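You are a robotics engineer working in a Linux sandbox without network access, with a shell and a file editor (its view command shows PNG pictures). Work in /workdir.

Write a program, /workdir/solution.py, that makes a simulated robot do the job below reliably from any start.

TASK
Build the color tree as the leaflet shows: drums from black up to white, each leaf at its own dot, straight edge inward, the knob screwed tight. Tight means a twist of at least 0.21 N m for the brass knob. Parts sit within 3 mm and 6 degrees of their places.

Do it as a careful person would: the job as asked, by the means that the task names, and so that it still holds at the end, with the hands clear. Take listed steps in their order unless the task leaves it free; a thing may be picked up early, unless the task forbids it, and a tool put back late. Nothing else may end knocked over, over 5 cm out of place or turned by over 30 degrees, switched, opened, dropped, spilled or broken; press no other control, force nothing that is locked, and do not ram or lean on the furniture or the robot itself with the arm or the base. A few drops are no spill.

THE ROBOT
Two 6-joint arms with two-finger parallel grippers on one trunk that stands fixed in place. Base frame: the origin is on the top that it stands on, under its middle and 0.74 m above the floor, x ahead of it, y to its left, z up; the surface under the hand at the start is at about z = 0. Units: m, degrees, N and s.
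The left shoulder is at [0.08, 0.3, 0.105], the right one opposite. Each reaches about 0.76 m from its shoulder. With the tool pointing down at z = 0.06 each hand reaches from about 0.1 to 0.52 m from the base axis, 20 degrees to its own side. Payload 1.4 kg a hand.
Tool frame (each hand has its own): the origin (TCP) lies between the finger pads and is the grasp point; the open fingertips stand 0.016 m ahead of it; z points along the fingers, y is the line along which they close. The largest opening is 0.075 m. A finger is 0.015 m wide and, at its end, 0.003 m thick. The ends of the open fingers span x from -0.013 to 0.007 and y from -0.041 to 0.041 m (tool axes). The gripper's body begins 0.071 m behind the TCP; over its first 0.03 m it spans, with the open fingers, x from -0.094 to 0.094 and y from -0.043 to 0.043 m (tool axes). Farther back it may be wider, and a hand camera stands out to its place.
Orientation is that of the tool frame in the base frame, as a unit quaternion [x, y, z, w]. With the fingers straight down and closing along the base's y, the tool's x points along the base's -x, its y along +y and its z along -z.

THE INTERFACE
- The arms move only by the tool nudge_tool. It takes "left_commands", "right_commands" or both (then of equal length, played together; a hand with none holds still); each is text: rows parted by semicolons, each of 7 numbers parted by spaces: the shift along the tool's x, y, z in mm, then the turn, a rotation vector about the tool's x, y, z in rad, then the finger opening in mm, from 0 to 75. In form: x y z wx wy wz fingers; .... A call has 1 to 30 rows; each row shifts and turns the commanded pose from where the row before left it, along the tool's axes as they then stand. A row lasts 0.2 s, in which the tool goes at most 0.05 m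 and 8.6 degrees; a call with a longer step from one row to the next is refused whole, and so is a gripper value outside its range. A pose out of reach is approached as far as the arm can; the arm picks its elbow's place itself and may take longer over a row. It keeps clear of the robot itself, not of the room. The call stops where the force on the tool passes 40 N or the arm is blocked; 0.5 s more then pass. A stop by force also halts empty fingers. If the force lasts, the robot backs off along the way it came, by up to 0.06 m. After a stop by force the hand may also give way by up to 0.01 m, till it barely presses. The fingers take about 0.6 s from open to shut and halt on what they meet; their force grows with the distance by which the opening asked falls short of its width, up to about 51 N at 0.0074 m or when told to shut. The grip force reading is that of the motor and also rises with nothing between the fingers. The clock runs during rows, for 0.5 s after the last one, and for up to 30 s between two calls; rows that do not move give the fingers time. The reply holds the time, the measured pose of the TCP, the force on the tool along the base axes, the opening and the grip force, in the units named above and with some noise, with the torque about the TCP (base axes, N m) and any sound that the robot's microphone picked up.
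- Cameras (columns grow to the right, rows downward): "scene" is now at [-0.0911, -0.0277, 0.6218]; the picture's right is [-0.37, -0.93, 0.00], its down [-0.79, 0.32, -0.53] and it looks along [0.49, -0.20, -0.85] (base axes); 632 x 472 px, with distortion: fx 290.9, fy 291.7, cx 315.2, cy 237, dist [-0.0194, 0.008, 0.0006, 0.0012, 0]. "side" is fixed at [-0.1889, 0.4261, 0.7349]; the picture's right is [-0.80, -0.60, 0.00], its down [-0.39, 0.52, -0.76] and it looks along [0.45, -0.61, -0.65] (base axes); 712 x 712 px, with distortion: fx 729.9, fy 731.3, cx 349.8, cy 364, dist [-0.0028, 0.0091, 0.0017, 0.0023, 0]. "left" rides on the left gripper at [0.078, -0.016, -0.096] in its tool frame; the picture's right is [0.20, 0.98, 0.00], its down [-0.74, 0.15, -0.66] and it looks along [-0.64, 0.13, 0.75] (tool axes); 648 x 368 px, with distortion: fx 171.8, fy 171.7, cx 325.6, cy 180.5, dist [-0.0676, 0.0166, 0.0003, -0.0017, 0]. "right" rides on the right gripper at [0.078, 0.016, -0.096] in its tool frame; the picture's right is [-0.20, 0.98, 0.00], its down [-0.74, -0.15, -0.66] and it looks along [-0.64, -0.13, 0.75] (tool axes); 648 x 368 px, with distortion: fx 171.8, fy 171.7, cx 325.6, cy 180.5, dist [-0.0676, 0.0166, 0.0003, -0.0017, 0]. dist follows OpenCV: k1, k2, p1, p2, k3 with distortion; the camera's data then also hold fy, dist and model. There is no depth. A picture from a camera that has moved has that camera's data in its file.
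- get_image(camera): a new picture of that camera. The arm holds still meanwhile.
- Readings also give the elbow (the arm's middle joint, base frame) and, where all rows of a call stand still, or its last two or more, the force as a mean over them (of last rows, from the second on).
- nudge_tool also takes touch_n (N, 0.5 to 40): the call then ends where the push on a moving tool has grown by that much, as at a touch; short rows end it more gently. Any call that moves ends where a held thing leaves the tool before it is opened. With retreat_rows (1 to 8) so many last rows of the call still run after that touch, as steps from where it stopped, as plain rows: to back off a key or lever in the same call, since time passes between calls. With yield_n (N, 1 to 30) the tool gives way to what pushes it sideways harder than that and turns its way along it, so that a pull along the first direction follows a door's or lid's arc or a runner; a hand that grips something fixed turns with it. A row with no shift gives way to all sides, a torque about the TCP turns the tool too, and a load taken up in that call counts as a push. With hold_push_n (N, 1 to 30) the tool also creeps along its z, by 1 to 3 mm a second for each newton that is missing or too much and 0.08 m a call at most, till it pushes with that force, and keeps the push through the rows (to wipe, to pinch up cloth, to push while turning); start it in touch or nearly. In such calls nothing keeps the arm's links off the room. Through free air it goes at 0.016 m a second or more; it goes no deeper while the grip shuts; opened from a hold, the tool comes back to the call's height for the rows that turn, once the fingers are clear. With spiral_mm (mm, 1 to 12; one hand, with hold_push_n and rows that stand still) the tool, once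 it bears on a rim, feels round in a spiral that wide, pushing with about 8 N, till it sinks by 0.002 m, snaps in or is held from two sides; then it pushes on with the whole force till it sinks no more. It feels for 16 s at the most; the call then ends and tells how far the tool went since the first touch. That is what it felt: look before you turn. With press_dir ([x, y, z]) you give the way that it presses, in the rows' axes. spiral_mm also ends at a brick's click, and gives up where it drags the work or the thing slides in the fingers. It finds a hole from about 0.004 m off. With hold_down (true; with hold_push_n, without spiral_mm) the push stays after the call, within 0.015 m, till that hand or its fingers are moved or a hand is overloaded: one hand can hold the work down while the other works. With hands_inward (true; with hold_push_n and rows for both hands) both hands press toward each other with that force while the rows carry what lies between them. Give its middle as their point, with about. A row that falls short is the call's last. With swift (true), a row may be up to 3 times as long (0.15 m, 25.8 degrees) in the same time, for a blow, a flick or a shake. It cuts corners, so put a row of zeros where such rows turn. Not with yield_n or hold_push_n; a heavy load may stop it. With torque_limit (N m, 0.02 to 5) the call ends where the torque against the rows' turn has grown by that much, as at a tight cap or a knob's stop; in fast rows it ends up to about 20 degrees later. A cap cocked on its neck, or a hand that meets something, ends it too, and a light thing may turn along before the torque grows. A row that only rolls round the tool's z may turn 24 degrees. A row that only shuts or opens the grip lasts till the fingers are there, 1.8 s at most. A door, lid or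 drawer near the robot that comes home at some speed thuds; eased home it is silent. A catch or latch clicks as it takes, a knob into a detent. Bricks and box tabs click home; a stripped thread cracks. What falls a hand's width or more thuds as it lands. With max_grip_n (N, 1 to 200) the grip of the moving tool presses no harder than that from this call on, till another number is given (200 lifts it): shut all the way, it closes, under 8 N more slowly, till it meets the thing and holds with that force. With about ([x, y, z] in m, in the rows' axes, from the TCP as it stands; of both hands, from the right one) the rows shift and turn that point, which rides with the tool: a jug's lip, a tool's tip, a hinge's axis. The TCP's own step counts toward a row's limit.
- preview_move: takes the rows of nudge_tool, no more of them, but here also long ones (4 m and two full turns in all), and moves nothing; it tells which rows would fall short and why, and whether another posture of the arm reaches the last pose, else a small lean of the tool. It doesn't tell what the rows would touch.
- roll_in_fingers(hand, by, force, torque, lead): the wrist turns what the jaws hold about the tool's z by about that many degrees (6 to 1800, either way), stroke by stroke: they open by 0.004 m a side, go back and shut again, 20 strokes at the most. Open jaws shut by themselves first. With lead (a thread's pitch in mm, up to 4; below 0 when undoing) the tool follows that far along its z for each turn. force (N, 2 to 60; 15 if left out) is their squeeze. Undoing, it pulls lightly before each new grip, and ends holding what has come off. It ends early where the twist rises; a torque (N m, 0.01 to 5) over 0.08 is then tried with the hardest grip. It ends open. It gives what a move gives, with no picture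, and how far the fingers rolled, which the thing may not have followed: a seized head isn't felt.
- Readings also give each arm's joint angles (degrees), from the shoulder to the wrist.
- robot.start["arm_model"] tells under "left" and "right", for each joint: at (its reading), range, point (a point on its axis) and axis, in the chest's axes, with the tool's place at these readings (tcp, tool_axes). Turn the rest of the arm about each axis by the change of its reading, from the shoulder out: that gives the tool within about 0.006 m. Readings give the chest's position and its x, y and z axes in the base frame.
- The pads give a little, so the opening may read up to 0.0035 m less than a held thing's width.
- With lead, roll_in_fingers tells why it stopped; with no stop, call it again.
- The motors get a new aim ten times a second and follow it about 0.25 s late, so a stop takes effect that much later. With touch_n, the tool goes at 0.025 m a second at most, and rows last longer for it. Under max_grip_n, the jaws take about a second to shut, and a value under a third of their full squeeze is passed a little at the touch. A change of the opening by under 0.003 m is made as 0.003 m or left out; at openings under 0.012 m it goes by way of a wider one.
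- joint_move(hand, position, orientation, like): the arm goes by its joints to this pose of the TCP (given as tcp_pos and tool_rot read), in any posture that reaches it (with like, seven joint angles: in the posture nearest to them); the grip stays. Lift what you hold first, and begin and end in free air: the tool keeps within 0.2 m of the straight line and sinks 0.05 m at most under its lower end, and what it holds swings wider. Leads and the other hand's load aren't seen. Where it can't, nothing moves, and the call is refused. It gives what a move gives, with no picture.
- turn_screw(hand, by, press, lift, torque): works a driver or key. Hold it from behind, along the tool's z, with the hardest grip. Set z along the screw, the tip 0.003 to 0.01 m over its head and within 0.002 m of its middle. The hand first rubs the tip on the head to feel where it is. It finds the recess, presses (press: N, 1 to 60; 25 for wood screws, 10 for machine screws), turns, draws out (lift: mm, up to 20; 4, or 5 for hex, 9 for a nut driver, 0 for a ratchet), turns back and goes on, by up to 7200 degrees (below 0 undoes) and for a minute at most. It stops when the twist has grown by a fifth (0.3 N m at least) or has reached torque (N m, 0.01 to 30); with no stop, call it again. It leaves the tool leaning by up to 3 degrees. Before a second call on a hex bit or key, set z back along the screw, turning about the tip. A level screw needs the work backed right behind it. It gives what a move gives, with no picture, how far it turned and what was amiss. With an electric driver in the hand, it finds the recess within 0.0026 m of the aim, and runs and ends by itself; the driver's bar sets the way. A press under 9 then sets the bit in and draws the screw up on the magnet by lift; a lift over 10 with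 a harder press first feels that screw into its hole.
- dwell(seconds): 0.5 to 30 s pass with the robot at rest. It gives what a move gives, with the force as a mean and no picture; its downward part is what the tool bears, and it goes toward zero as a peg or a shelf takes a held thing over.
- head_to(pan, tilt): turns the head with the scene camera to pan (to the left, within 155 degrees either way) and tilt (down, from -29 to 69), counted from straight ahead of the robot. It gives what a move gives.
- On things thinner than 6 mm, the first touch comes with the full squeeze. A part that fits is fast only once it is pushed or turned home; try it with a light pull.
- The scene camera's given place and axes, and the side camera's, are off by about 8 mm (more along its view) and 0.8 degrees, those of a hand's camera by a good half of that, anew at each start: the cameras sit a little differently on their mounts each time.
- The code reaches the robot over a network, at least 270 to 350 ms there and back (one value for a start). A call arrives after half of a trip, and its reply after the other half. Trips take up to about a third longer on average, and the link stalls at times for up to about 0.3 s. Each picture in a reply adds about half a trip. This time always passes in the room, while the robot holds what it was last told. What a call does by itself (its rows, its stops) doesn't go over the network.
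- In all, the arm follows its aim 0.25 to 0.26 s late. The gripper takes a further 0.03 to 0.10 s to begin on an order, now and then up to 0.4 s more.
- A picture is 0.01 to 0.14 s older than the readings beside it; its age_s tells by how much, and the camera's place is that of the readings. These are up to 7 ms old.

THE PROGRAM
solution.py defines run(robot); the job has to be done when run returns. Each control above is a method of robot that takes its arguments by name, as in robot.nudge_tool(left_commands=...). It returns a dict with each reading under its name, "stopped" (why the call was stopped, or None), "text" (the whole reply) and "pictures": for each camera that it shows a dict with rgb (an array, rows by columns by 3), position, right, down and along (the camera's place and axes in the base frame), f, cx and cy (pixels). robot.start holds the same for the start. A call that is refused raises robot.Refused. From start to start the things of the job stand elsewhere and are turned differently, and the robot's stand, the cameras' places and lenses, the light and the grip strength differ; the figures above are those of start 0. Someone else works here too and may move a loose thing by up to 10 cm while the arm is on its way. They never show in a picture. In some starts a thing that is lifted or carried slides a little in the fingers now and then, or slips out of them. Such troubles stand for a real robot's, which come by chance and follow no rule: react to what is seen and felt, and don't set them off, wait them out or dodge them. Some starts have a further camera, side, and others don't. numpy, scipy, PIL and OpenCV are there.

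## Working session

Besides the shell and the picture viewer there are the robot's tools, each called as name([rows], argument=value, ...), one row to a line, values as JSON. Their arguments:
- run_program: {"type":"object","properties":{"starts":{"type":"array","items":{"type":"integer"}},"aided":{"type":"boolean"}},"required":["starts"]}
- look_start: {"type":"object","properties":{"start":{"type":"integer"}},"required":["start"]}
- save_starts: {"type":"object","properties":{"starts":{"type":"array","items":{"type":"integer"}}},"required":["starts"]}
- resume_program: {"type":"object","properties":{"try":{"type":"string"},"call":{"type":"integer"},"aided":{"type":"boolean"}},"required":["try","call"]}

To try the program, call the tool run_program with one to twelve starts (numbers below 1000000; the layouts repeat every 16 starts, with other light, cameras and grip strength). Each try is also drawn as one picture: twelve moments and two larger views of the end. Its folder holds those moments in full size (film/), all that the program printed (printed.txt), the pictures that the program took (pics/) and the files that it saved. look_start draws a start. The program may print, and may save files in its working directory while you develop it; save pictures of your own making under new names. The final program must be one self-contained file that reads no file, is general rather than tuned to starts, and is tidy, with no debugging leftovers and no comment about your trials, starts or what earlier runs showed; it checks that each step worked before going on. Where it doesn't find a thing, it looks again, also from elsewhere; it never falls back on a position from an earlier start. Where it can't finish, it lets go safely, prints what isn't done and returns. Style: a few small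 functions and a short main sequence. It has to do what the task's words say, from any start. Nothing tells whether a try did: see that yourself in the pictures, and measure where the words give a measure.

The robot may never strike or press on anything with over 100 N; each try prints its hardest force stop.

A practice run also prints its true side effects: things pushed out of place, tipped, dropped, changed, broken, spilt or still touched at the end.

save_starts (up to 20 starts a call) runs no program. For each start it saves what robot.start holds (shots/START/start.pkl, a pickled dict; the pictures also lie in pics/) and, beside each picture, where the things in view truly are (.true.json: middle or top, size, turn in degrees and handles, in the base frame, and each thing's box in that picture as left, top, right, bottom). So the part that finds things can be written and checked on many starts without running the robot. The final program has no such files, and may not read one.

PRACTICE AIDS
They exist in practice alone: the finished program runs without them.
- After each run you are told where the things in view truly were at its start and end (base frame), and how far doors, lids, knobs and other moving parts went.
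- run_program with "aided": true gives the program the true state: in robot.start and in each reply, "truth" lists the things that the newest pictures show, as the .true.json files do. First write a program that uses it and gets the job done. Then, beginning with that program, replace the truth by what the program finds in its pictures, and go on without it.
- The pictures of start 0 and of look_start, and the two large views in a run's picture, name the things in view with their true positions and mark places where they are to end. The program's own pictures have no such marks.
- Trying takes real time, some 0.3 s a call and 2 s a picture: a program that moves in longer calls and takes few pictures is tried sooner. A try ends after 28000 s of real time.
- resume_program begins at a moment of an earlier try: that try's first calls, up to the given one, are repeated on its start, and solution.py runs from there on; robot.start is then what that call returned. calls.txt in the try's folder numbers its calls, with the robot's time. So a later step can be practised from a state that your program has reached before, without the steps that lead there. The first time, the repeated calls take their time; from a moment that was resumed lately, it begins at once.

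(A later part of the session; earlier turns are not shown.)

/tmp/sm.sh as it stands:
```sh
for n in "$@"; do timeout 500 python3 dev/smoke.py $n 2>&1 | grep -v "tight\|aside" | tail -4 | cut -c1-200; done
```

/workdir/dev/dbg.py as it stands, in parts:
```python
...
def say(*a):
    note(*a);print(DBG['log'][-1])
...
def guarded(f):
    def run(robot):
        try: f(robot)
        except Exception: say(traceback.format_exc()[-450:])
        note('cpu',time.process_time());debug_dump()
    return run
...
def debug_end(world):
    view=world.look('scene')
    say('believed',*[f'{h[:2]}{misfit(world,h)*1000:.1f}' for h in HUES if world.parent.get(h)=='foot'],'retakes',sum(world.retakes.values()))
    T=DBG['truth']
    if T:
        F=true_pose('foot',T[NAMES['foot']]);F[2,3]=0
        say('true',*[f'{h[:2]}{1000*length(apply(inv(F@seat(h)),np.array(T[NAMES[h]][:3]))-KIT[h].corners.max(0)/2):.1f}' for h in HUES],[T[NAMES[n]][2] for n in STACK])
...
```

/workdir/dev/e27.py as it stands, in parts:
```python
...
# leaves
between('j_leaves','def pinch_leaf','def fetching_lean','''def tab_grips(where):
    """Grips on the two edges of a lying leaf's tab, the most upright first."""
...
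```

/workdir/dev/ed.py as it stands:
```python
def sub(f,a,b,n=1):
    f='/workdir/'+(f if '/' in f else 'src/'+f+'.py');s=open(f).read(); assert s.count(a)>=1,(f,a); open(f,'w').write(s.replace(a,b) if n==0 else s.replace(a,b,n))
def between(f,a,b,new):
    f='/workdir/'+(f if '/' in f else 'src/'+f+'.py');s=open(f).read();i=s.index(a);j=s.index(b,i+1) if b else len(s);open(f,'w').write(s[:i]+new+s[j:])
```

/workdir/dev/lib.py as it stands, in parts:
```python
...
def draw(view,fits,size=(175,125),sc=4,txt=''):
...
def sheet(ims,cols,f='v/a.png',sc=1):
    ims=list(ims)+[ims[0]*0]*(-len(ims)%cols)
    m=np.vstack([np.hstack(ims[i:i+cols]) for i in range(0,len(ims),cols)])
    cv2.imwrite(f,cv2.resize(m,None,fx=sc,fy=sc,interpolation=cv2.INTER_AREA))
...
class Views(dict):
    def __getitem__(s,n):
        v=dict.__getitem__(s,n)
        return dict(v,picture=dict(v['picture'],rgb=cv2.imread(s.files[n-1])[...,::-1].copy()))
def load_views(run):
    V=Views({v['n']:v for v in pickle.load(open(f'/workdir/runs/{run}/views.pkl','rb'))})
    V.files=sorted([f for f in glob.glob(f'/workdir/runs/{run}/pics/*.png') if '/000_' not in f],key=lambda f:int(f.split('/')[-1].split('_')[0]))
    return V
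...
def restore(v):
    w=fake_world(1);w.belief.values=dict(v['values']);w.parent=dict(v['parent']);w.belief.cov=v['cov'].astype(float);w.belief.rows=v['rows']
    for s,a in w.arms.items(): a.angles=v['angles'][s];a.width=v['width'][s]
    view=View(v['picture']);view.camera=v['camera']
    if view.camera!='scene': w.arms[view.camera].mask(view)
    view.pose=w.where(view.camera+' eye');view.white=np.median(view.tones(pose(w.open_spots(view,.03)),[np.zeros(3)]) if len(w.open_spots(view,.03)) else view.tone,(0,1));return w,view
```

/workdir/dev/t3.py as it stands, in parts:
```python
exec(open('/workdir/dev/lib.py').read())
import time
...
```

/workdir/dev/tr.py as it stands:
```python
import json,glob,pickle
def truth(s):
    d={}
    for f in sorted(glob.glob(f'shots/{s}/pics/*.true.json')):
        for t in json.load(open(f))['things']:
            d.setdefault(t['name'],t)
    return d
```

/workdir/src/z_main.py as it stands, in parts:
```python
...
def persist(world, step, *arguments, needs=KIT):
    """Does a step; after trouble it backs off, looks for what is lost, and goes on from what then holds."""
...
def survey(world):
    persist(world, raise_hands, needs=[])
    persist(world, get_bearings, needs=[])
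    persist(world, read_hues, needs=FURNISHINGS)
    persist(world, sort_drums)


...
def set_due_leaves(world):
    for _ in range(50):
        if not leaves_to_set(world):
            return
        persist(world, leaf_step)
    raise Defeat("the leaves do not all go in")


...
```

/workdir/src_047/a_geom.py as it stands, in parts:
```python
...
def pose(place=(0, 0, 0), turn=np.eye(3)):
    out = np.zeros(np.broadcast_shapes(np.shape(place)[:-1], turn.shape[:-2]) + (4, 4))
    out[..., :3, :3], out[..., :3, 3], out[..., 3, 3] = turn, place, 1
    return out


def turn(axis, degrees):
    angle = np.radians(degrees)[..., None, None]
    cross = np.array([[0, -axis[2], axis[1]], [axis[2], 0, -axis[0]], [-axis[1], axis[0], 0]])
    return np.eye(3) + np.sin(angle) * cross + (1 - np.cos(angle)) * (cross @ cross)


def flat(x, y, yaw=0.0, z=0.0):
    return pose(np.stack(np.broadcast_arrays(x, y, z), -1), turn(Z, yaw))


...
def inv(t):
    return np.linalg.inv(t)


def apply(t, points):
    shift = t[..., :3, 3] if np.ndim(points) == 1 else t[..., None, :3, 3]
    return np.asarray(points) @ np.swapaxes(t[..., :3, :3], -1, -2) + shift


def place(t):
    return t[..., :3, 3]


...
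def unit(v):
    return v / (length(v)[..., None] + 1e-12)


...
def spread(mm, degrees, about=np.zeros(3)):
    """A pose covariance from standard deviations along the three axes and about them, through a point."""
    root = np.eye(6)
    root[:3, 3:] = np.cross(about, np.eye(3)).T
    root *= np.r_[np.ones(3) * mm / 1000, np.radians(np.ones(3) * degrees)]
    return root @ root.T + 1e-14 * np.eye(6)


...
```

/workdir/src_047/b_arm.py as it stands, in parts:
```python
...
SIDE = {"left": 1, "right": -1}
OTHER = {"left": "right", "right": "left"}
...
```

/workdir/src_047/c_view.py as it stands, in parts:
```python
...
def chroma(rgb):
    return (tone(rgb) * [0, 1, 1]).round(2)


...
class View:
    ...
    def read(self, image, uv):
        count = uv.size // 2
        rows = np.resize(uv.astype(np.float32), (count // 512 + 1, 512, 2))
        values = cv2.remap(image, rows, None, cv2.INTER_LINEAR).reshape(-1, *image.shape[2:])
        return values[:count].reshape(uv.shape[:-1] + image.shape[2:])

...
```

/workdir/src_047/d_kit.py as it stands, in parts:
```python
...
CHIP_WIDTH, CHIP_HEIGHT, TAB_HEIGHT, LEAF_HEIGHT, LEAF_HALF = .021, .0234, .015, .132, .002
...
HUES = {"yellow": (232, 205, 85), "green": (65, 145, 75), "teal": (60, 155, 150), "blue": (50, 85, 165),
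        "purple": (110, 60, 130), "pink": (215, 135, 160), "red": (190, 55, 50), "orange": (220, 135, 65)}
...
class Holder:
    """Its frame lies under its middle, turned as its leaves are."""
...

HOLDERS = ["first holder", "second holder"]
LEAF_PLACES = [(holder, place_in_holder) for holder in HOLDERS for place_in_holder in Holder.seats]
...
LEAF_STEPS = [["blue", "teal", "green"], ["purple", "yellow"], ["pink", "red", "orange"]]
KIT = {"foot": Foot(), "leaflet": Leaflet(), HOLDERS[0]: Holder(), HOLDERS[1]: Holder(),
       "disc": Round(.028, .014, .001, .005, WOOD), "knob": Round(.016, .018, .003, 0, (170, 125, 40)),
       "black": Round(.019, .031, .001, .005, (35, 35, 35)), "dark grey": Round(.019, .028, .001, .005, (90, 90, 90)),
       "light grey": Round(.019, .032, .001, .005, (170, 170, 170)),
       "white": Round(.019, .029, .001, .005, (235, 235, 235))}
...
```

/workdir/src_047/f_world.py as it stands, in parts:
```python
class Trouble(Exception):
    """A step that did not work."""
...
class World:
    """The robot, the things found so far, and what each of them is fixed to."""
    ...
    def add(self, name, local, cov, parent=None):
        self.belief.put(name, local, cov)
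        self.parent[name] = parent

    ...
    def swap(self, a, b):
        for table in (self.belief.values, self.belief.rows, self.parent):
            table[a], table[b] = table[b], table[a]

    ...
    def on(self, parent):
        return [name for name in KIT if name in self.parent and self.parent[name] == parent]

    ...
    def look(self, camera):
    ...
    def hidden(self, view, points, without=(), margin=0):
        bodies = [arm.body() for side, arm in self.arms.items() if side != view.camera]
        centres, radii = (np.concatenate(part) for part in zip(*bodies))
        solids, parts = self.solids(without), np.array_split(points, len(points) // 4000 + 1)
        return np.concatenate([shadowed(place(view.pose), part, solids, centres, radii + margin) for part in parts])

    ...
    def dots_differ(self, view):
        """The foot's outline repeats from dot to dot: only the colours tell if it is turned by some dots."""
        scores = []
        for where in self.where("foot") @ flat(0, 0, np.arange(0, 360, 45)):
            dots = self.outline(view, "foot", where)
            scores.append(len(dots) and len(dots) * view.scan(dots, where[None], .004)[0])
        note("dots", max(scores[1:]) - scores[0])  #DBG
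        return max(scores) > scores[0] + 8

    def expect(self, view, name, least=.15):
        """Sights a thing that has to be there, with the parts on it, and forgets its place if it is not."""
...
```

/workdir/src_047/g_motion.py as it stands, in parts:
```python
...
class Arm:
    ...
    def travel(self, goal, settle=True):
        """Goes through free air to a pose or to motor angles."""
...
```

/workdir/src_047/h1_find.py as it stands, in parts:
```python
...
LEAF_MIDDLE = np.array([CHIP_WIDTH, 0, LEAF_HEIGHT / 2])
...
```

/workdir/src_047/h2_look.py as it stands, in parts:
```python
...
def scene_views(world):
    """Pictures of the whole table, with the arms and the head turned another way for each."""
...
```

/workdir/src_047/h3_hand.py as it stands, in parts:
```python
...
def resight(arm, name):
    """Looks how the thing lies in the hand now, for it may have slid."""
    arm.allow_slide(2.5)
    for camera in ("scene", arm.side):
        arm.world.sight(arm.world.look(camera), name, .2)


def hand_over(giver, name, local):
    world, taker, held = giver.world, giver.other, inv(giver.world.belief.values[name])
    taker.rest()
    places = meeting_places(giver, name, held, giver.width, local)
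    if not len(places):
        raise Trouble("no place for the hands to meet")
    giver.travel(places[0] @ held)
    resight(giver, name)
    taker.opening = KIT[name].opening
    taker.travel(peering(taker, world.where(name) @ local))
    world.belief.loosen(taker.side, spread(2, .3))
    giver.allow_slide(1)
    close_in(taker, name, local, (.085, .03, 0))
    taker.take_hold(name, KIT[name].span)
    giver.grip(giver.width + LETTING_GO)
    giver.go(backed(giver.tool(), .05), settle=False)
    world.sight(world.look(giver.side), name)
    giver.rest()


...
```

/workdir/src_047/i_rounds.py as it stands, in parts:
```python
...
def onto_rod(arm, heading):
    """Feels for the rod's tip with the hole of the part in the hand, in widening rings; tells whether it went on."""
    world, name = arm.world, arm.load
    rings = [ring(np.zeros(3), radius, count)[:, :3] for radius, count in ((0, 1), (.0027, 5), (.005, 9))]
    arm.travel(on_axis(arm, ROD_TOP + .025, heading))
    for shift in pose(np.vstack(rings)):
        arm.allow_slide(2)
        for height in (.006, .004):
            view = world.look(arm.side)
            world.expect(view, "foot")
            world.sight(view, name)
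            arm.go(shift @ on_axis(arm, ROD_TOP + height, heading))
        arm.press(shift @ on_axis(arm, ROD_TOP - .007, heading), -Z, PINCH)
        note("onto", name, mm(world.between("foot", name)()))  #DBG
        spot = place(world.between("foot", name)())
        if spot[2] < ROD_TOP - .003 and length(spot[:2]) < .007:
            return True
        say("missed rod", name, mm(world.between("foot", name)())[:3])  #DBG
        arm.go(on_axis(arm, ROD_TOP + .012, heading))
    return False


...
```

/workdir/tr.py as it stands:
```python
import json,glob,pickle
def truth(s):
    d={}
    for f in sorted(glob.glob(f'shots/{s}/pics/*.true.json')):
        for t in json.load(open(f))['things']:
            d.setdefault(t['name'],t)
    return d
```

```bash
cd /workdir/dev && python3 - <<'E'
from ed import *
sub('f_world','return max(scores) > scores[0] + 8','return max(scores) > scores[0] + 4.5')
sub('j_leaves','''    world.expect(view, "foot")
    note("turned",''','''    world.expect(view, "foot")
    world.expect(next(scene_views(world)), "foot")
    note("turned",''')
sub('h3_hand','''def hand_over(giver, name, local):''','''def check_hue(world, hue):
    """Neighbouring hues look alike; held up to the scene camera, a leaf is also known by its steps."""
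    view, where, hues, votes = world.look("scene"), world.where(hue), list(HUES), {}
    doubt = 2 * (world.belief.doubt(world.between("scene eye", hue)) + spread(2, 2, LEAF_MIDDLE))
    for leaf in (hues[(hues.index(hue) + step) % len(hues)] for step in (0, 1, -1)):
        outline = KIT[leaf].outline(apply(inv(where), place(view.pose)))
        fit = view.fit(outline[~world.hidden(view, apply(where, outline[:, :3]), [hue])], where, doubt)
        votes[leaf] = fit.match * fit.count * (world.parent[leaf] != "foot")
    best = max(votes, key=votes.get)
    say("hue", hue, np.array([*votes.values()]))  #DBG
    if votes[best] > max(votes[hue] + 5, 20):
        world.swap(hue, best)
        raise Trouble("two leaves were mixed up")


def hand_over(giver, name, local):''')
sub('h3_hand','''    giver.travel(places[0] @ held)
    resight(giver, name)''','''    giver.travel(places[0] @ held)
    if name in HUES:
        check_hue(world, name)
    resight(giver, name)''')
E
cd /workdir && grep -n "def spread" -A10 src/a_geom.py; grep -n "def load" -B1 -A4 src/g_motion.py; sed -n 72,95p src/i_rounds.py
cat > /tmp/t14.py <<'E'
exec(open('/workdir/dev/lib.py').read())
note=debug_fit=debug_look=lambda *a,**k:None
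L=[];say=lambda *a:L.append(a[-1])
np.set_printoptions(formatter={'float':lambda x:f'{x:3.0f}'})
for run in sys.argv[1:]:
    V=load_views(run);seen=set();o=run;H=list(HUES)
    for n in sorted(V.keys()):
        v=dict.__getitem__(V,n);held=[h for h in HUES if v['parent'].get(h) in SIDE]
        if v['camera']!='scene' or not held or held[0] in seen: continue
        h=held[0];seen.add(h);o+=f'\n {h:7s}'
        for step,slide in ((0,0),(1,0),(-1,0),(0,5),(0,10)):
            w,view=restore(V[n]);w.look=lambda c:view;g=H[(H.index(h)+step)%8]
            for x in H:
                if w.parent[x]=='foot': w.parent[x]='first holder';w.belief.values[x]=Holder.seats[0]
            if step: w.swap(h,g)
            w.belief.values[g]=pose((slide/2000,0,0),turn(Y,slide))@w.belief.values[g]
            try: check_hue(w,g)
            except Trouble: pass
            now=[x for x in H if w.parent[x] in SIDE][0]
            o+=f' | {L[-1]} {"." if now==h else now[:3].upper():3s}'
    print(o)
E
(python3 /tmp/t14.py 048_start168 048_start172 > /tmp/o1.txt & python3 /tmp/t14.py 048_start174 048_start167 > /tmp/o2.txt; wait); cat /tmp/o1.txt /tmp/o2.txt | head -50
```

```text
92:def spread(mm, degrees, about=np.zeros(3)):
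93-    """A pose covariance from standard deviations along the three axes and about them, through a point."""
94-    root = np.eye(6)
95-    root[:3, 3:] = np.cross(about, np.eye(3)).T
96-    root *= np.r_[np.ones(3) * mm / 1000, np.radians(np.ones(3) * degrees)]
97-    return root @ root.T + 1e-14 * np.eye(6)
98-
99-
100-def block(low, high, frame=np.eye(4)):
101-    """A solid: the inverse of its middle's pose, and its half widths along the slab directions."""
102-    low, high = np.array(low, float), np.array(high, float)
45-    @property
46:    def load(self):
47-        return next((name for name in KIT if self.world.parent.get(name) == self.side), None)
48-
49-    @property
50-    def other(self):
def take_round(name, arm, heading, lean):
    world, doubt = arm.world, 0
    grip = lambda: pinch(name, place(world.where(name)), heading, lean)
    arm.travel(backed(grip(), .06))
    for way in (.025, 0):
        view = world.look(arm.side)
        if name in DRUMS[:-1]:
            doubt += doubt_drum(world, view, name)
        world.belief.loosen(name, spread([2, 2, 0], 0))
        world.expect(view, name, .2)
        arm.go(backed(grip(), way))
    if name in DRUMS[:-1]:
        lighter = DRUMS[DRUMS.index(name) + 1]
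        if doubt > .06 + .5 * abs(world.shade[lighter] - world.shade[name]):
            world.swap(name, lighter)
            raise Trouble("two drums were mixed up")
    world.expect(world.look(arm.side), name, .12)
    arm.reach(grip())
    facing_hand = flat(0, 0, heading - yaw(world.where(name)))
    world.belief.redefine(name, lambda get: get(name) @ facing_hand)
    arm.take_hold(name, KIT[name].span)
    world.sight(world.look(arm.side), name)
    arm.go(raised(backed(arm.tool(), .035), .02), settle=False)

048_start168
 teal    | [ 36  30  32] .   | [ 30  12  36] .   | [ 32  36  11] GRE | [ 34  27  30] .   | [ 14   8  11] .  
 blue    | [ 36  23  24] .   | [ 23  13  36] .   | [ 24  36  14] .   | [ 38  25  25] .   | [ 38  25  25] .  
 green   | [ 37  28  13] .   | [ 28  17  37] .   | [ 13  37  10] .   | [ 37  29  13] .   | [ 37  28  11] .  
 purple  | [ 37  23  22] .   | [ 23  21  37] .   | [ 22  37  13] .   | [ 35  21  21] .   | [ 34  18  18] .  
 yellow  | [ 40  20  29] .   | [ 20  13  40] .   | [ 29  40  24] .   | [ 41  20  29] .   | [ 41  20  29] .  
 orange  | [ 36  25  25] .   | [ 25  14  36] .   | [ 25  36  26] .   | [ 37  26  26] .   | [ 36  26  27] .  
 red     | [ 17  20  26] PIN | [ 20  15  17] ORA | [ 26  17  15] PIN | [ 18  21  26] PIN | [  7   4  12] .  
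 pink    | [ 21  47  32] RED | [ 46  27  21] RED | [ 32  21  12] PUR | [ 18  46  31] RED | [ 12  18  14] .  
048_start172
 green   | [ 36  33  13] .   | [ 33  25  36] TEA | [ 13  36  13] .   | [ 35  31  10] .   | [ 28  22   9] .  
 teal    | [ 35  30  30] .   | [ 30  16  35] BLU | [ 31  35  10] GRE | [ 34  28  29] .   | [ 12  13  12] .  
 blue    | [ 36  23  23] .   | [ 23  16  36] .   | [ 23  36  14] .   | [ 36  23  23] .   | [ 36  20  22] .  
 yellow  | [ 30  17  23] .   | [ 17  11  30] .   | [ 23  30  20] .   | [ 30  18  22] .   | [ 30  18  21] .  
 purple  | [ 35  11  29] .   | [ 11  13  35] .   | [ 29  35  14] .   | [ 38   9  32] .   | [ 37  13  32] .  
 pink    | [ 31  17  17] .   | [ 17  18  31] .   | [ 17  31  10] .   | [ 30  18  18] .   | [ 30  17  18] .  
 red     | [ 41  28  22] .   | [ 28  20  41] .   | [ 22  41  30] .   | [ 41  29  23] .   | [ 41  28  20] .  
 orange  | [ 36  27  24] .   | [ 27  12  36] .   | [ 24  36  27] .   | [ 37  26  28] .   | [ 36  24  27] .  
048_start174
 blue    | [ 39  24  22] .   | [ 24  17  39] .   | [ 22  39  17] .   | [ 39  25  23] .   | [ 38  25  23] .  
 teal    | [ 36  28  32] .   | [ 28  14  36] .   | [ 32  36  11] GRE | [ 33  26  30] .   | [ 20   9  12] .  
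 green   | [ 42  33  16] .   | [ 33  15  42] .   | [ 16  42  13] .   | [ 42  32  15] .   | [ 41  31  15] .  
 yellow  | [ 39  16  26] .   | [ 16  14  39] .   | [ 26  39  21] .   | [ 39  16  26] .   | [ 38  16  26] .  
 purple  | [ 39  13  27] .   | [ 13  16  39] .   | [ 27  39  13] .   | [ 37  13  26] .   | [ 36   7  25] .  
 pink    | [ 35  21  20] .   | [ 21  23  35] .   | [ 20  35  12] .   | [ 34  21  20] .   | [ 33  20  19] .  
 red     | [ 46  31  25] .   | [ 31  24  46] .   | [ 25  46  34] .   | [ 46  31  26] .   | [ 46  31  26] .  
 orange  | [ 37  25  27] .   | [ 25   6  37] .   | [ 27  37  25] .   | [ 38  26  28] .   | [ 36  21  27] .  
048_start167
 teal    | [ 34  26  30] .   | [ 26  13  34] .   | [ 30  34  11] GRE | [ 34  26  29] .   | [ 14  10  11] .  
 green   | [ 35  28  12] .   | [ 28  22  35] .   | [ 12  35  13] .   | [ 36  29  12] .   | [ 37  29  13] .  
 blue    | [ 37  19  22] .   | [ 19  13  37] .   | [ 22  37  15] .   | [ 37  19  23] .   | [ 36  18  21] .  
 purple  | [ 31  17  20] .   | [ 17  17  31] .   | [ 20  31  17] .   | [ 30  17  20] .   | [ 29  17  20] .  
 yellow  | [ 27  16  24] .   | [ 16  13  27] .   | [ 24  27  19] ORA | [ 28  13  24] .   | [ 15   4   9] .  
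 red     | [ 37  28  22] .   | [ 28  20  37] .   | [ 22  37  26] .   | [ 37  29  22] .   | [ 36  28  22] .  
 orange  | [ 40  23  26] .   | [ 23  10  40] .   | [ 26  40  25] .   | [ 40  23  27] .   | [ 40  12  27] .  
 pink    | [ 26  16  17] .   | [ 16  15  26] .   | [ 17  26  11] .   | [ 26  17  16] .   | [ 26  16  15] .  
```

```bash
cd /workdir/dev && python3 - <<'E'
from ed import *
sub('h3_hand','votes[leaf] = fit.match * fit.count * (world.parent[leaf] != "foot")','votes[leaf] = fit.match * fit.count')
sub('h3_hand','if votes[best] > max(votes[hue] + 5, 20):','if votes[best] > max(votes[hue] + 4, 20) and world.parent[best] != "foot":')
E
cd /workdir && cat dev/tip.py | head -50; cat dev/full.py | head; cat mk.sh fin.sh; bash /tmp/sm.sh 0 2>&1 | tail -5 | cut -c1-200
```

```text
def run(robot):
    world=World(robot);survey(world)
    for drum in DRUMS: persist(world,stack,drum)
    real=globals()['press_leaf'];rng=np.random.default_rng(int(abs(place(world.where('foot'))[0])*1e5))
    todo=dict(zip(rng.choice(list(HUES),4,replace=False),(3,-3,3,-3)));say('tip',[(str(h),a) for h,a in todo.items()])
    def tipping(arm,hue,force,out,up,lean=0):
        r=real(arm,hue,force,out,up,lean)
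        if force==(0,0) and hue in todo:
            arm.press(over_slot(world,hue,out,up)@pose(turn=turn(X,todo.pop(hue)))@inv(world.belief.values[hue]),0*Z)
        return r
    globals()['press_leaf']=tipping
    world.retakes=dict.fromkeys(HUES,2);world.home=place(world.where('foot'));set_due_leaves(world)
    world.retakes=dict.fromkeys(HUES,0)
    for h in HUES: world.add(h,seat(h),spread(.3,.4),'foot')
    set_leaves(world);debug_end(world)
run=guarded(run)
run=guarded(run)
#!/bin/bash
# ./mk.sh dev/xxx.py : debug build with an experiment main (dev/full.py = whole job)
cat src/[a-z]*_*.py dev/layouts.py dev/dbg.py "$@" > solution.py; python3 -m py_compile solution.py
#!/bin/bash
# ./fin.sh [out] : the clean, self-contained program
cat src/[a-z]*_*.py | grep -v '#DBG' > ${1:-solution.py}; python3 -m py_compile ${1:-solution.py}
[1226s c506] hue pink [30. 30. 30.]
[1328s c549] tipped [-3. -3. -3. -3. -3. -3. -3. -3.] 
The colour tree is built.
layout 0 robot time 1843 cpu 61
```

```bash
cd /workdir && cat > dev/mix.py <<'E'
def run(robot):
    world=World(robot);survey(world)
    world.swap('pink','red');LEAF_STEPS[:]=[['pink','red','orange']]
    real=globals()['scene_views'];todo=[45]
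    def wrong(world):
        if todo and world.on('foot'): world.belief.values['foot']=world.belief.values['foot']@flat(0,0,todo.pop());say('spoilt')
        return real(world)
    globals()['scene_views']=wrong
    world.home=place(world.where('foot'));set_due_leaves(world)
    if todo: persist(world,turn_foot,30)
    debug_end(world)
run=guarded(run)
E
./mk.sh dev/mix.py; df -h /workdir | tail -1
```

```text
/dev/vda        252G  6.9G   75G   9% /
```

run_program(starts=[168,171], aided=true)

```text
start 168: the program ran to its end; ended at 613 s after 234 calls; force stops 0; side effects: none; picture: runs/049_start168/film.png
truly, at the start (base frame, m): color tree foot middle [0.253, -0.093, 0.087], turned 5.0 degrees; black drum middle [0.226, -0.294, 0.016], turned -97.0 degrees; dark grey drum middle [0.134, 0.123, 0.014], turned -153.0 degrees; light grey drum middle [0.197, -0.416, 0.016], turned 57.0 degrees; white drum middle [0.175, 0.056, 0.015], turned -156.0 degrees; green hue leaf middle [0.496, 0.23, 0.075], turned -19.0 degrees; red hue leaf middle [0.481, 0.186, 0.076], turned -19.0 degrees; purple hue leaf middle [0.466, 0.143, 0.076], turned -19.0 degrees; yellow hue leaf middle [0.452, 0.099, 0.075], turned -19.0 degrees; blue hue leaf middle [0.447, -0.296, 0.076], turned -18.0 degrees; pink hue leaf middle [0.433, -0.34, 0.075], turned -18.0 degrees; orange hue leaf middle [0.419, -0.384, 0.075], turned -18.0 degrees; teal hue leaf middle [0.395, -0.424, 0.075], turned -18.0 degrees; top disc middle [0.188, 0.318, 0.007], turned -63.0 degrees; brass knob middle [0.229, -0.48, 0.009], turned 23.0 degrees; leaf holder middle [0.454, 0.171, 0.012], turned -109.0 degrees
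truly, at the end (base frame, m): color tree foot middle [0.245, -0.102, 0.087], turned -76.0 degrees; black drum middle [0.226, -0.294, 0.016], turned -97.0 degrees; dark grey drum middle [0.134, 0.123, 0.014], turned -153.0 degrees; light grey drum middle [0.197, -0.416, 0.016], turned 57.0 degrees; white drum middle [0.175, 0.056, 0.015], turned -156.0 degrees; green hue leaf middle [0.496, 0.23, 0.075], turned -19.0 degrees; red hue leaf middle [0.181, -0.118, 0.078], turned -166.0 degrees; purple hue leaf middle [0.466, 0.143, 0.076], turned -19.0 degrees; yellow hue leaf middle [0.452, 0.099, 0.075], turned -19.0 degrees; blue hue leaf middle [0.447, -0.296, 0.076], turned -18.0 degrees; pink hue leaf middle [0.189, -0.068, 0.078], turned 149.0 degrees; orange hue leaf middle [0.211, -0.159, 0.078], turned -121.0 degrees; teal hue leaf middle [0.395, -0.424, 0.075], turned -18.0 degrees; top disc middle [0.188, 0.318, 0.007], turned -63.0 degrees; brass knob middle [0.229, -0.48, 0.009], turned 23.0 degrees; leaf holder middle [0.406, -0.355, 0.012], turned -108.0 degrees
[216s c69] hue orange [39.9 26.6 29.2]
[287s c101] spoilt
[323s c115] hue red [18.1 19.9 27.2]
Trouble: two leaves were mixed up
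Trouble: the foot is not where it was
[390s c135] hue pink [31.  18.3 15.7]
[536s c192] hue red [40.3 25.1 21. ]
[611s c226] believed pi1.8 re0.2 or0.5 retakes 0
[611s c226] true ye326.7 gr414.4 te348.9 bl301.7 pu298.2 pi0.6 re0.1 or0.4 [0.016, 0.014, 0.016, 0.015, 0.007, 0.009]

start 171: the program ran to its end; ended at 654 s after 253 calls; force stops 0; side effects: none; picture: runs/049_start171/film.png
truly, at the start (base frame, m): color tree foot middle [0.378, -0.003, 0.087], turned 93.0 degrees; black drum middle [0.194, -0.059, 0.016], turned 69.0 degrees; dark grey drum middle [0.292, 0.279, 0.014], turned 94.0 degrees; light grey drum middle [0.319, -0.239, 0.016], turned 0.0 degrees; white drum middle [0.218, 0.191, 0.015], turned 28.0 degrees; green hue leaf middle [0.411, 0.29, 0.075], turned 0.0 degrees; red hue leaf middle [0.411, 0.238, 0.076], turned 0.0 degrees; purple hue leaf middle [0.41, 0.198, 0.076], turned 0.0 degrees; yellow hue leaf middle [0.41, 0.152, 0.075], turned 0.0 degrees; blue hue leaf middle [0.447, -0.176, 0.076], turned 12.0 degrees; pink hue leaf middle [0.457, -0.221, 0.075], turned 12.0 degrees; orange hue leaf middle [0.467, -0.269, 0.075], turned 12.0 degrees; teal hue leaf middle [0.466, -0.313, 0.075], turned 12.0 degrees; top disc middle [0.191, 0.32, 0.007], turned -102.0 degrees; brass knob middle [0.355, -0.404, 0.009], turned -149.0 degrees; leaf holder middle [0.441, -0.247, 0.012], turned -78.0 degrees
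truly, at the end (base frame, m): color tree foot middle [0.368, -0.011, 0.087], turned -97.0 degrees; black drum middle [0.194, -0.059, 0.016], turned 69.0 degrees; dark grey drum middle [0.292, 0.279, 0.014], turned 94.0 degrees; light grey drum middle [0.319, -0.239, 0.016], turned 0.0 degrees; white drum middle [0.218, 0.191, 0.015], turned 28.0 degrees; green hue leaf middle [0.411, 0.29, 0.075], turned 0.0 degrees; red hue leaf middle [0.303, -0.003, 0.078], turned 173.0 degrees; purple hue leaf middle [0.41, 0.198, 0.076], turned 0.0 degrees; yellow hue leaf middle [0.41, 0.152, 0.075], turned 0.0 degrees; blue hue leaf middle [0.447, -0.176, 0.076], turned 12.0 degrees; pink hue leaf middle [0.327, 0.041, 0.078], turned 129.0 degrees; orange hue leaf middle [0.317, -0.052, 0.078], turned -142.0 degrees; teal hue leaf middle [0.466, -0.313, 0.075], turned 12.0 degrees; top disc middle [0.191, 0.32, 0.007], turned -102.0 degrees; brass knob middle [0.355, -0.404, 0.009], turned -149.0 degrees; leaf holder middle [0.39, 0.221, 0.012], turned -90.0 degrees
[199s c64] hue red [19.2 19.6 28.3]
Trouble: two leaves were mixed up
[256s c80] hue pink [20.4 15.4 21.3]
[325s c112] spoilt
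[356s c124] hue red [34.4 20.5 17.2]
Trouble: the foot is not where it was
[503s c185] hue orange [38.  25.5 30.6]
[623s c232] retake pink 2.670
[653s c245] believed pi0.4 re0.6 or0.5 retakes 1
[653s c245] true ye233.9 gr353.0 te298.4 bl207.4 pu147.5 pi0.4 re0.5 or1.1 [0.016, 0.014, 0.016, 0.015, 0.007, 0.009]
```

```bash
cd /workdir && grep -nE "hue pink" -B6 -A6 runs/049_start171/log.txt | cut -c1-170 | head -30; cat > /tmp/t15.py <<'E'
exec(open('/workdir/dev/lib.py').read())
note=say=debug_fit=debug_look=lambda *a,**k:None
V=load_views('049_start171');ims=[]
ns=[n for n in sorted(V.keys()) if dict.__getitem__(V,n)['camera']=='scene' and any(dict.__getitem__(V,n)['parent'].get(h) in SIDE for h in HUES)][:2]
for n in ns:
    w,view=restore(V[n]);h=[h for h in HUES if w.parent[h] in SIDE][0];where=w.where(h)
    doubt=2*(w.belief.doubt(w.between('scene eye',h))+spread(2,2,LEAF_MIDDLE))
    print(n,unit(apply(inv(where),place(view.pose))))
    for g in ('pink','purple','red'):
        O=KIT[g].outline(apply(inv(where),place(view.pose)));O=O[~w.hidden(view,apply(where,O[:,:3]),[h])]
        f=view.fit(O,where,doubt);ims.append(draw(view,[f],(120,120),3,f'{n} {g} {f.match*f.count:.0f} sc {f.score:.0f}'))
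sheet(ims,3,'v/a.png')
E
python3 /tmp/t15.py
```

```text
154-[246s c78] expect foot 0.618
155-[246s c78] dots -29.785
156-[246s c78] turned 44.000 13.280 [-4.7 -0.3 -0. ] -93.171 [0.373, -0.003, 0.087, -93.0, 0]
157-[246s c78] next pink left 0
158-[246s c78] meeting 195 1.000 0.017
159-[256s c79]      right at [307. -41. 188.] err [-1.4 -1.4 -1.3] 0.4 F [ 0.8  0.6 -0.2] M [-0.01, -0.03, 0.02] w 0.003 54.100
160:[256s c80] hue pink [20.4 15.4 21.3]
161-[256s c81]   fit #55 28 s pink 0.23/77  inn [-0.5 -0.4  0.2 -0.2  1.   0.1]  vs truth [  0.3 -11.4  10. ] [-0.3 10.1  0.7] tilt 11
162-[256s c82]   fit #56 29 r pink 0.32/55  inn [ 1.1  0.3  1.1  0.1 -0.3  0.1]  vs truth [  0.6 -10.8  11.2] [-0.1  9.8  0.5] tilt 11
163-[264s c83]      left at [277.  68. 180.] err [-0.7  0.1  0.1] 0.4 F [ 1.4 -0.5  0.5] M [0.04, 0.0, -0.02] w 0.029 0.000
164-[264s c84]   fit #57 30 l pink 0.34/67  inn [-2.2 -1.3 -1.3 -0.3  1.8 -0.3]  vs truth [  0.9 -13.4  10.2] [-0.4 11.6  0.2] tilt 11
165-[268s c85]      left at [317.  64. 176.] err [-1.1  0.2 -0. ] 0.1 F [ 0.6 -0.2 -0.2] M [-0.01, -0.01, 0.05] w 0.029 0.100
166-[268s c86]   fit #58 31 l pink 0.32/78  inn [-1.3 -1.5 -0.8 -0.2  0.8 -0.2]  vs truth [  1.3 -14.4  10.6] [-0.3 11.9  0.2] tilt 11
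23 [0.18 0.61 0.77]
26 [-0.46  0.39  0.8 ]
```

View /workdir/v/a.png

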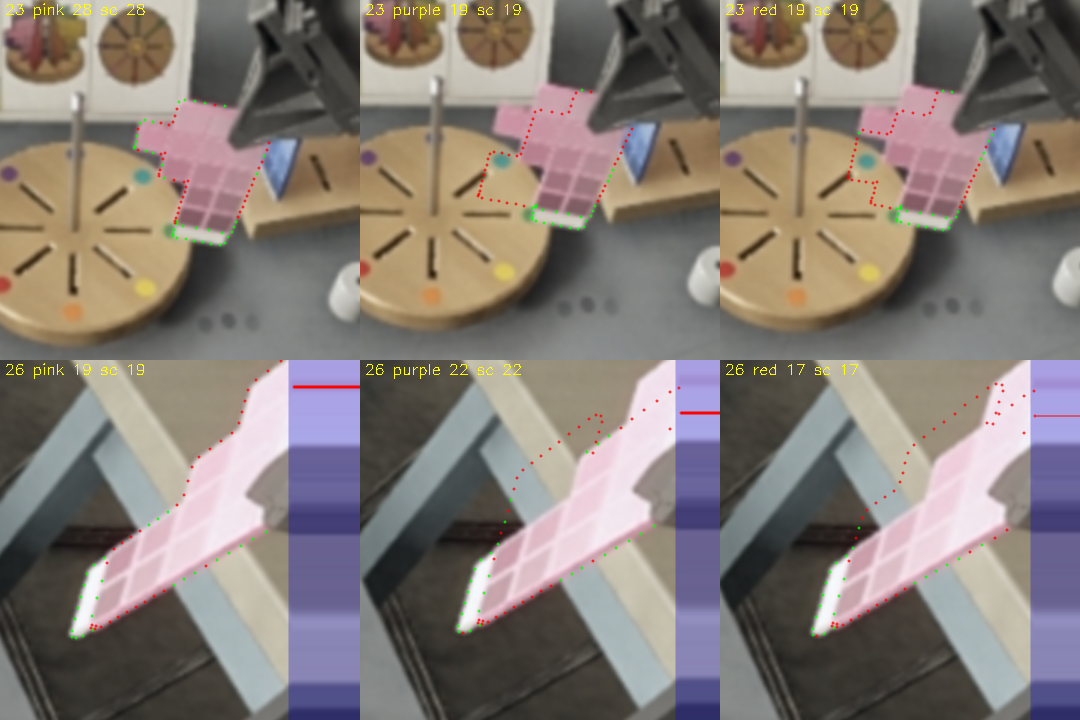

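```bash
cd /workdir && cat > /tmp/t16.py <<'E'
exec(open('/workdir/dev/lib.py').read())
note=say=debug_fit=debug_look=lambda *a,**k:None
np.set_printoptions(formatter={'float':lambda x:f'{x:3.0f}'})
for run in sys.argv[1:]:
    V=load_views(run);o=run;H=list(HUES);G=lambda n:dict.get(V,n,{})
    for n in sorted(V.keys()):
        v=G(n);held=[h for h in HUES if v['parent'].get(h) in SIDE]
        if v['camera']!='scene' or not held: continue
        h=held[0];s=v['parent'][h]
        if not any(G(n+k).get('camera')==s and G(n+k+1).get('camera')==OTHER[s] for k in ((2,) if run<'05' and run>'049' else (1,))): continue
        o+=f'\n {h:7s}';w,view=restore(V[n]);where=w.where(h)
        doubt=2*(w.belief.doubt(w.between('scene eye',h))+spread(2,2,LEAF_MIDDLE))
        for mode in (0,1,2):
            r=[]
            for st in (0,1,-1):
                g=H[(H.index(h)+st)%8];O=KIT[g].outline(apply(inv(where),place(view.pose)));O=O[~w.hidden(view,apply(where,O[:,:3]),[h])]
                if mode==1: O[:,9:12]=0
                if mode==2: O[O[:,2]>TAB_HEIGHT+1e-5,9:12]=unit(chroma(HUES[h]))
                f=view.fit(O,where,doubt);r.append(f.match*100)
            o+=f' | {np.array(r)} {r[0]-max(r[1:]):4.0f}'
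    print(o)
E
(python3 /tmp/t16.py 048_start168 048_start172 049_start171 > /tmp/o1.txt & python3 /tmp/t16.py 048_start174 048_start167 049_start168 > /tmp/o2.txt; wait); cat /tmp/o1.txt /tmp/o2.txt | head -60
```

```text
048_start168
 teal    | [ 54  39  42]   12 | [ 57  46  49]    8 | [ 54  40  45]   10
 blue    | [ 48  31  36]   11 | [ 52  42  44]    7 | [ 48  38  38]   10
 green   | [ 48  43  17]    6 | [ 54  51  40]    3 | [ 48  45  29]    4
 purple  | [ 50  29  29]   21 | [ 53  40  43]   10 | [ 50  32  39]   11
 purple  | [ 45  25  27]   18 | [ 52  38  44]    8 | [ 45  31  38]    7
 yellow  | [ 51  26  37]   15 | [ 54  41  41]   13 | [ 51  35  38]   13
 yellow  | [ 53  20  29]   23 | [ 58  30  35]   23 | [ 53  28  29]   23
 orange  | [ 48  34  32]   14 | [ 58  38  35]   20 | [ 48  34  33]   14
 red     | [ 21  26  34]  -13 | [ 27  38  47]  -20 | [ 21  30  33]  -12
 pink    | [ 27  59  41]  -32 | [ 36  63  51]  -26 | [ 27  59  45]  -32
048_start172
 green   | [ 46  48  18]   -2 | [ 51  51  39]    0 | [ 46  47  32]   -1
 teal    | [ 50  37  38]   12 | [ 55  44  45]    9 | [ 50  37  41]    9
 blue    | [ 46  29  34]   11 | [ 52  43  44]    8 | [ 46  38  32]    7
 yellow  | [ 39  22  30]   10 | [ 49  36  37]   12 | [ 39  30  29]    9
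 purple  | [ 49  16  40]    9 | [ 59  35  48]   11 | [ 49  26  38]   10
 pink    | [ 40  21  22]   18 | [ 43  27  27]   16 | [ 40  22  23]   17
 red     | [ 51  36  28]   15 | [ 52  42  35]   11 | [ 51  37  29]   14
 orange  | [ 47  35  31]   13 | [ 51  45  39]    6 | [ 47  36  33]   12
049_start171
 pink    | [ 26  19  27]   -0 | [ 47  29  33]   14 | [ 26  22  25]    2
 red     | [ 46  27  23]   19 | [ 49  47  38]    1 | [ 46  29  22]   17
 orange  | [ 49  33  40]    9 | [ 51  38  44]    7 | [ 49  33  40]    9
048_start174
 blue    | [ 50  31  33]   17 | [ 52  46  41]    6 | [ 50  43  38]    7
 teal    | [ 55  37  42]   13 | [ 59  42  47]   11 | [ 55  38  44]   11
 green   | [ 54  48  22]    6 | [ 59  57  44]    2 | [ 54  51  35]    3
 yellow  | [ 53  21  34]   19 | [ 55  38  41]   14 | [ 53  22  34]   19
 purple  | [ 53  17  35]   18 | [ 59  41  51]    8 | [ 53  26  41]   12
 pink    | [ 46  26  25]   20 | [ 49  33  34]   15 | [ 46  26  28]   18
 red     | [ 59  41  34]   18 | [ 64  48  41]   17 | [ 59  42  34]   17
 orange  | [ 52  37  36]   16 | [ 54  39  39]   15 | [ 52  36  37]   16
048_start167
 teal    | [ 51  34  39]   12 | [ 53  37  43]    9 | [ 51  34  41]   10
 green   | [ 46  42  16]    4 | [ 50  46  37]    3 | [ 46  41  30]    5
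 blue    | [ 47  24  33]   14 | [ 53  44  39]    8 | [ 47  39  34]    8
 purple  | [ 39  23  26]   14 | [ 46  38  40]    5 | [ 39  25  31]    9
 yellow  | [ 36  21  32]    4 | [ 51  31  38]   13 | [ 36  29  32]    4
 red     | [ 47  37  29]   10 | [ 51  41  34]   10 | [ 47  39  30]    9
 orange  | [ 52  31  32]   20 | [ 53  34  35]   18 | [ 52  31  33]   19
 pink    | [ 34  20  21]   13 | [ 47  29  35]   12 | [ 34  21  24]   10
049_start168
 orange  | [ 56  39  40]   17 | [ 65  46  49]   16 | [ 56  39  41]   16
 pink    | [ 40  24  21]   16 | [ 53  28  31]   22 | [ 40  24  26]   14
 red     | [ 50  33  27]   18 | [ 61  47  39]   15 | [ 50  34  25]   16
```

```bash
cd /workdir/dev && python3 - <<'E'
from ed import *
between('h3_hand','def check_hue','def hand_over','''def check_hue(world, hue):
    """Neighbouring hues look alike; held up to the scene camera, a leaf is also known by its shape alone."""
    view, where, hues, votes = world.look("scene"), world.where(hue), list(HUES), {}
    doubt = 2 * (world.belief.doubt(world.between("scene eye", hue)) + spread(2, 2, LEAF_MIDDLE))
    for leaf in (hues[(hues.index(hue) + step) % len(hues)] for step in (0, 1, -1)):
        outline = KIT[leaf].outline(apply(inv(where), place(view.pose)))
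        outline[:, 9:12] = 0
        fit = view.fit(outline[~world.hidden(view, apply(where, outline[:, :3]), [hue])], where, doubt)
        votes[leaf] = fit.match * fit.count * (world.parent[leaf] != "foot")
    best = max(votes, key=votes.get)
    say("hue", hue, np.array([*votes.values()]))  #DBG
    if votes[best] > max(votes[hue] + 6, 26):
        world.swap(hue, best)
        raise Trouble("two leaves were mixed up")


''')
E
cd /workdir; sed -n '/^def resight/,/^def best_handover/p' src/h3_hand.py; (python3 /tmp/t14.py 048_start168 048_start172 > /tmp/o1.txt & python3 /tmp/t14.py 048_start174 048_start167 > /tmp/o2.txt; wait); cat /tmp/o1.txt /tmp/o2.txt | head -50
```

```text
def resight(arm, name):
    """Looks how the thing lies in the hand now, for it may have slid."""
    arm.allow_slide(2.5)
    for camera in ("scene", arm.side):
        arm.world.sight(arm.world.look(camera), name, .2)


def check_hue(world, hue):
    """Neighbouring hues look alike; held up to the scene camera, a leaf is also known by its shape alone."""
    view, where, hues, votes = world.look("scene"), world.where(hue), list(HUES), {}
    doubt = 2 * (world.belief.doubt(world.between("scene eye", hue)) + spread(2, 2, LEAF_MIDDLE))
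    for leaf in (hues[(hues.index(hue) + step) % len(hues)] for step in (0, 1, -1)):
        outline = KIT[leaf].outline(apply(inv(where), place(view.pose)))
        outline[:, 9:12] = 0
        fit = view.fit(outline[~world.hidden(view, apply(where, outline[:, :3]), [hue])], where, doubt)
        votes[leaf] = fit.match * fit.count * (world.parent[leaf] != "foot")
    best = max(votes, key=votes.get)
    say("hue", hue, np.array([*votes.values()]))  #DBG
    if votes[best] > max(votes[hue] + 6, 26):
        world.swap(hue, best)
        raise Trouble("two leaves were mixed up")


def hand_over(giver, name, local):
    world, taker, held = giver.world, giver.other, inv(giver.world.belief.values[name])
    taker.rest()
    places = meeting_places(giver, name, held, giver.width, local)
    if not len(places):
        raise Trouble("no place for the hands to meet")
    giver.travel(places[0] @ held)
    if name in HUES:
        check_hue(world, name)
    resight(giver, name)
    taker.opening = KIT[name].opening
    taker.travel(peering(taker, world.where(name) @ local))
    world.belief.loosen(taker.side, spread(2, .3))
    giver.allow_slide(1)
    close_in(taker, name, local, (.085, .03, 0))
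    taker.take_hold(name, KIT[name].span)
    giver.grip(giver.width + LETTING_GO)
    giver.go(backed(giver.tool(), .05), settle=False)
    world.sight(world.look(giver.side), name)
    giver.rest()


def best_handover(giver, name, held, width):
048_start168
 teal    | [ 38  35  38] .   | [ 35  35  38] BLU | [ 38  38  36] GRE | [ 36  32  36] .   | [ 22  21  26] .  
 blue    | [ 39  31  30] .   | [ 31  28  39] .   | [ 30  39  32] .   | [ 40  32  31] .   | [ 41  32  28] .  
 green   | [ 41  34  30] .   | [ 34  30  41] .   | [ 30  41  37] .   | [ 42  36  30] .   | [ 42  35  29] .  
 purple  | [ 39  31  33] .   | [ 31  35  39] .   | [ 33  39  32] .   | [ 39  30  35] .   | [ 36  30  36] .  
 yellow  | [ 42  32  32] .   | [ 32  32  42] .   | [ 32  42  31] .   | [ 43  34  33] .   | [ 43  33  32] .  
 orange  | [ 44  28  28] .   | [ 28  39  44] .   | [ 28  44  33] .   | [ 44  30  33] .   | [ 45  29  33] .  
 red     | [ 22  29  36] PIN | [ 29  35  21] ORA | [ 36  21  23] PIN | [ 23  29  36] PIN | [ 14  14  29] PIN
 pink    | [ 27  49  40] RED | [ 49  31  27] RED | [ 40  27  40] PUR | [ 22  49  38] RED | [ 15  40  22] RED
048_start172
 green   | [ 40  35  29] .   | [ 35  36  40] TEA | [ 29  39  37] .   | [ 39  33  22] .   | [ 35  27  16] .  
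 teal    | [ 38  35  36] .   | [ 35  35  38] BLU | [ 35  37  26] GRE | [ 35  32  33] .   | [ 15  23  18] .  
 blue    | [ 41  33  30] .   | [ 33  31  41] .   | [ 30  41  34] .   | [ 41  34  30] .   | [ 40  33  27] .  
 yellow  | [ 38  28  28] .   | [ 28  24  38] .   | [ 28  38  30] .   | [ 34  28  29] .   | [ 36  25  28] .  
 purple  | [ 43  25  36] .   | [ 25  34  43] .   | [ 36  43  31] .   | [ 45  27  37] .   | [ 45  26  37] .  
 pink    | [ 33  22  22] .   | [ 22  27  33] .   | [ 22  33  21] .   | [ 34  21  21] .   | [ 35  22  21] .  
 red     | [ 42  32  27] .   | [ 32  27  42] .   | [ 27  42  37] .   | [ 43  32  27] .   | [ 43  32  27] .  
 orange  | [ 39  34  30] .   | [ 34  34  39] YEL | [ 30  39  39] PIN | [ 38  30  28] .   | [ 34  16  22] .  
048_start174
 blue    | [ 41  35  27] .   | [ 35  29  41] PUR | [ 26  41  29] .   | [ 40  35  26] .   | [ 36  28  17] .  
 teal    | [ 39  31  36] .   | [ 31  35  39] .   | [ 36  39  28] GRE | [ 34  30  34] .   | [ 22  21  21] .  
 green   | [ 46  38  33] .   | [ 38  32  46] .   | [ 33  46  41] .   | [ 47  38  33] .   | [ 46  37  33] .  
 yellow  | [ 41  29  31] .   | [ 29  30  41] .   | [ 31  41  26] .   | [ 41  29  31] .   | [ 40  29  30] .  
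 purple  | [ 43  32  39] .   | [ 32  36  43] .   | [ 39  43  35] BLU | [ 40  28  35] .   | [ 28  19  16] .  
 pink    | [ 38  26  27] .   | [ 26  29  38] .   | [ 27  38  26] .   | [ 37  27  27] .   | [ 36  25  26] .  
 red     | [ 50  36  31] .   | [ 36  30  50] .   | [ 31  50  42] .   | [ 49  36  31] .   | [ 50  37  33] .  
 orange  | [ 38  27  29] .   | [ 27  35  38] .   | [ 29  38  29] .   | [ 41  30  29] .   | [ 38  27  31] .  
048_start167
 teal    | [ 35  28  33] .   | [ 28  31  35] .   | [ 33  35  30] GRE | [ 35  29  34] .   | [ 19  19  18] .  
 green   | [ 38  31  27] .   | [ 31  34  38] .   | [ 27  38  34] .   | [ 39  31  26] .   | [ 40  32  27] .  
 blue    | [ 41  34  26] .   | [ 34  24  41] .   | [ 26  41  27] .   | [ 41  35  25] .   | [ 40  35  24] .  
 purple  | [ 36  29  32] .   | [ 29  32  36] .   | [ 32  36  28] BLU | [ 35  22  30] .   | [ 18  15  21] .  
 yellow  | [ 38  24  29] .   | [ 24  26  38] .   | [ 29  38  24] .   | [ 38  26  29] .   | [ 38  27  29] .  
 red     | [ 40  31  26] .   | [ 31  26  40] .   | [ 26  40  33] .   | [ 40  31  26] .   | [ 39  30  25] .  
 orange  | [ 41  26  28] .   | [ 26  36  41] .   | [ 28  41  30] .   | [ 42  25  29] .   | [ 40  20  29] .  
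 pink    | [ 36  23  28] .   | [ 23  27  36] .   | [ 28  36  24] .   | [ 37  23  28] .   | [ 37  24  25] .  
```

```bash
cd /workdir && sed -i 's/max(votes\[hue\] + 6, 26)/max(votes[hue] + 6, 28)/' src/h3_hand.py && bash /tmp/sm.sh 0 2>&1 | tail -2 | cut -c1-200; ./fin.sh && python3 dev/lint.py | head; grep -c DBG solution.py; rm -rf src_050; cp -r src src_050; cp solution.py solution_050.py; wc -l solution.py
```

```text
The colour tree is built.
layout 0 robot time 1843 cpu 61
lines 2265 long []
debug []
undefined []
unused []
attrs set()
blank runs 0
0
2265 solution.py
```

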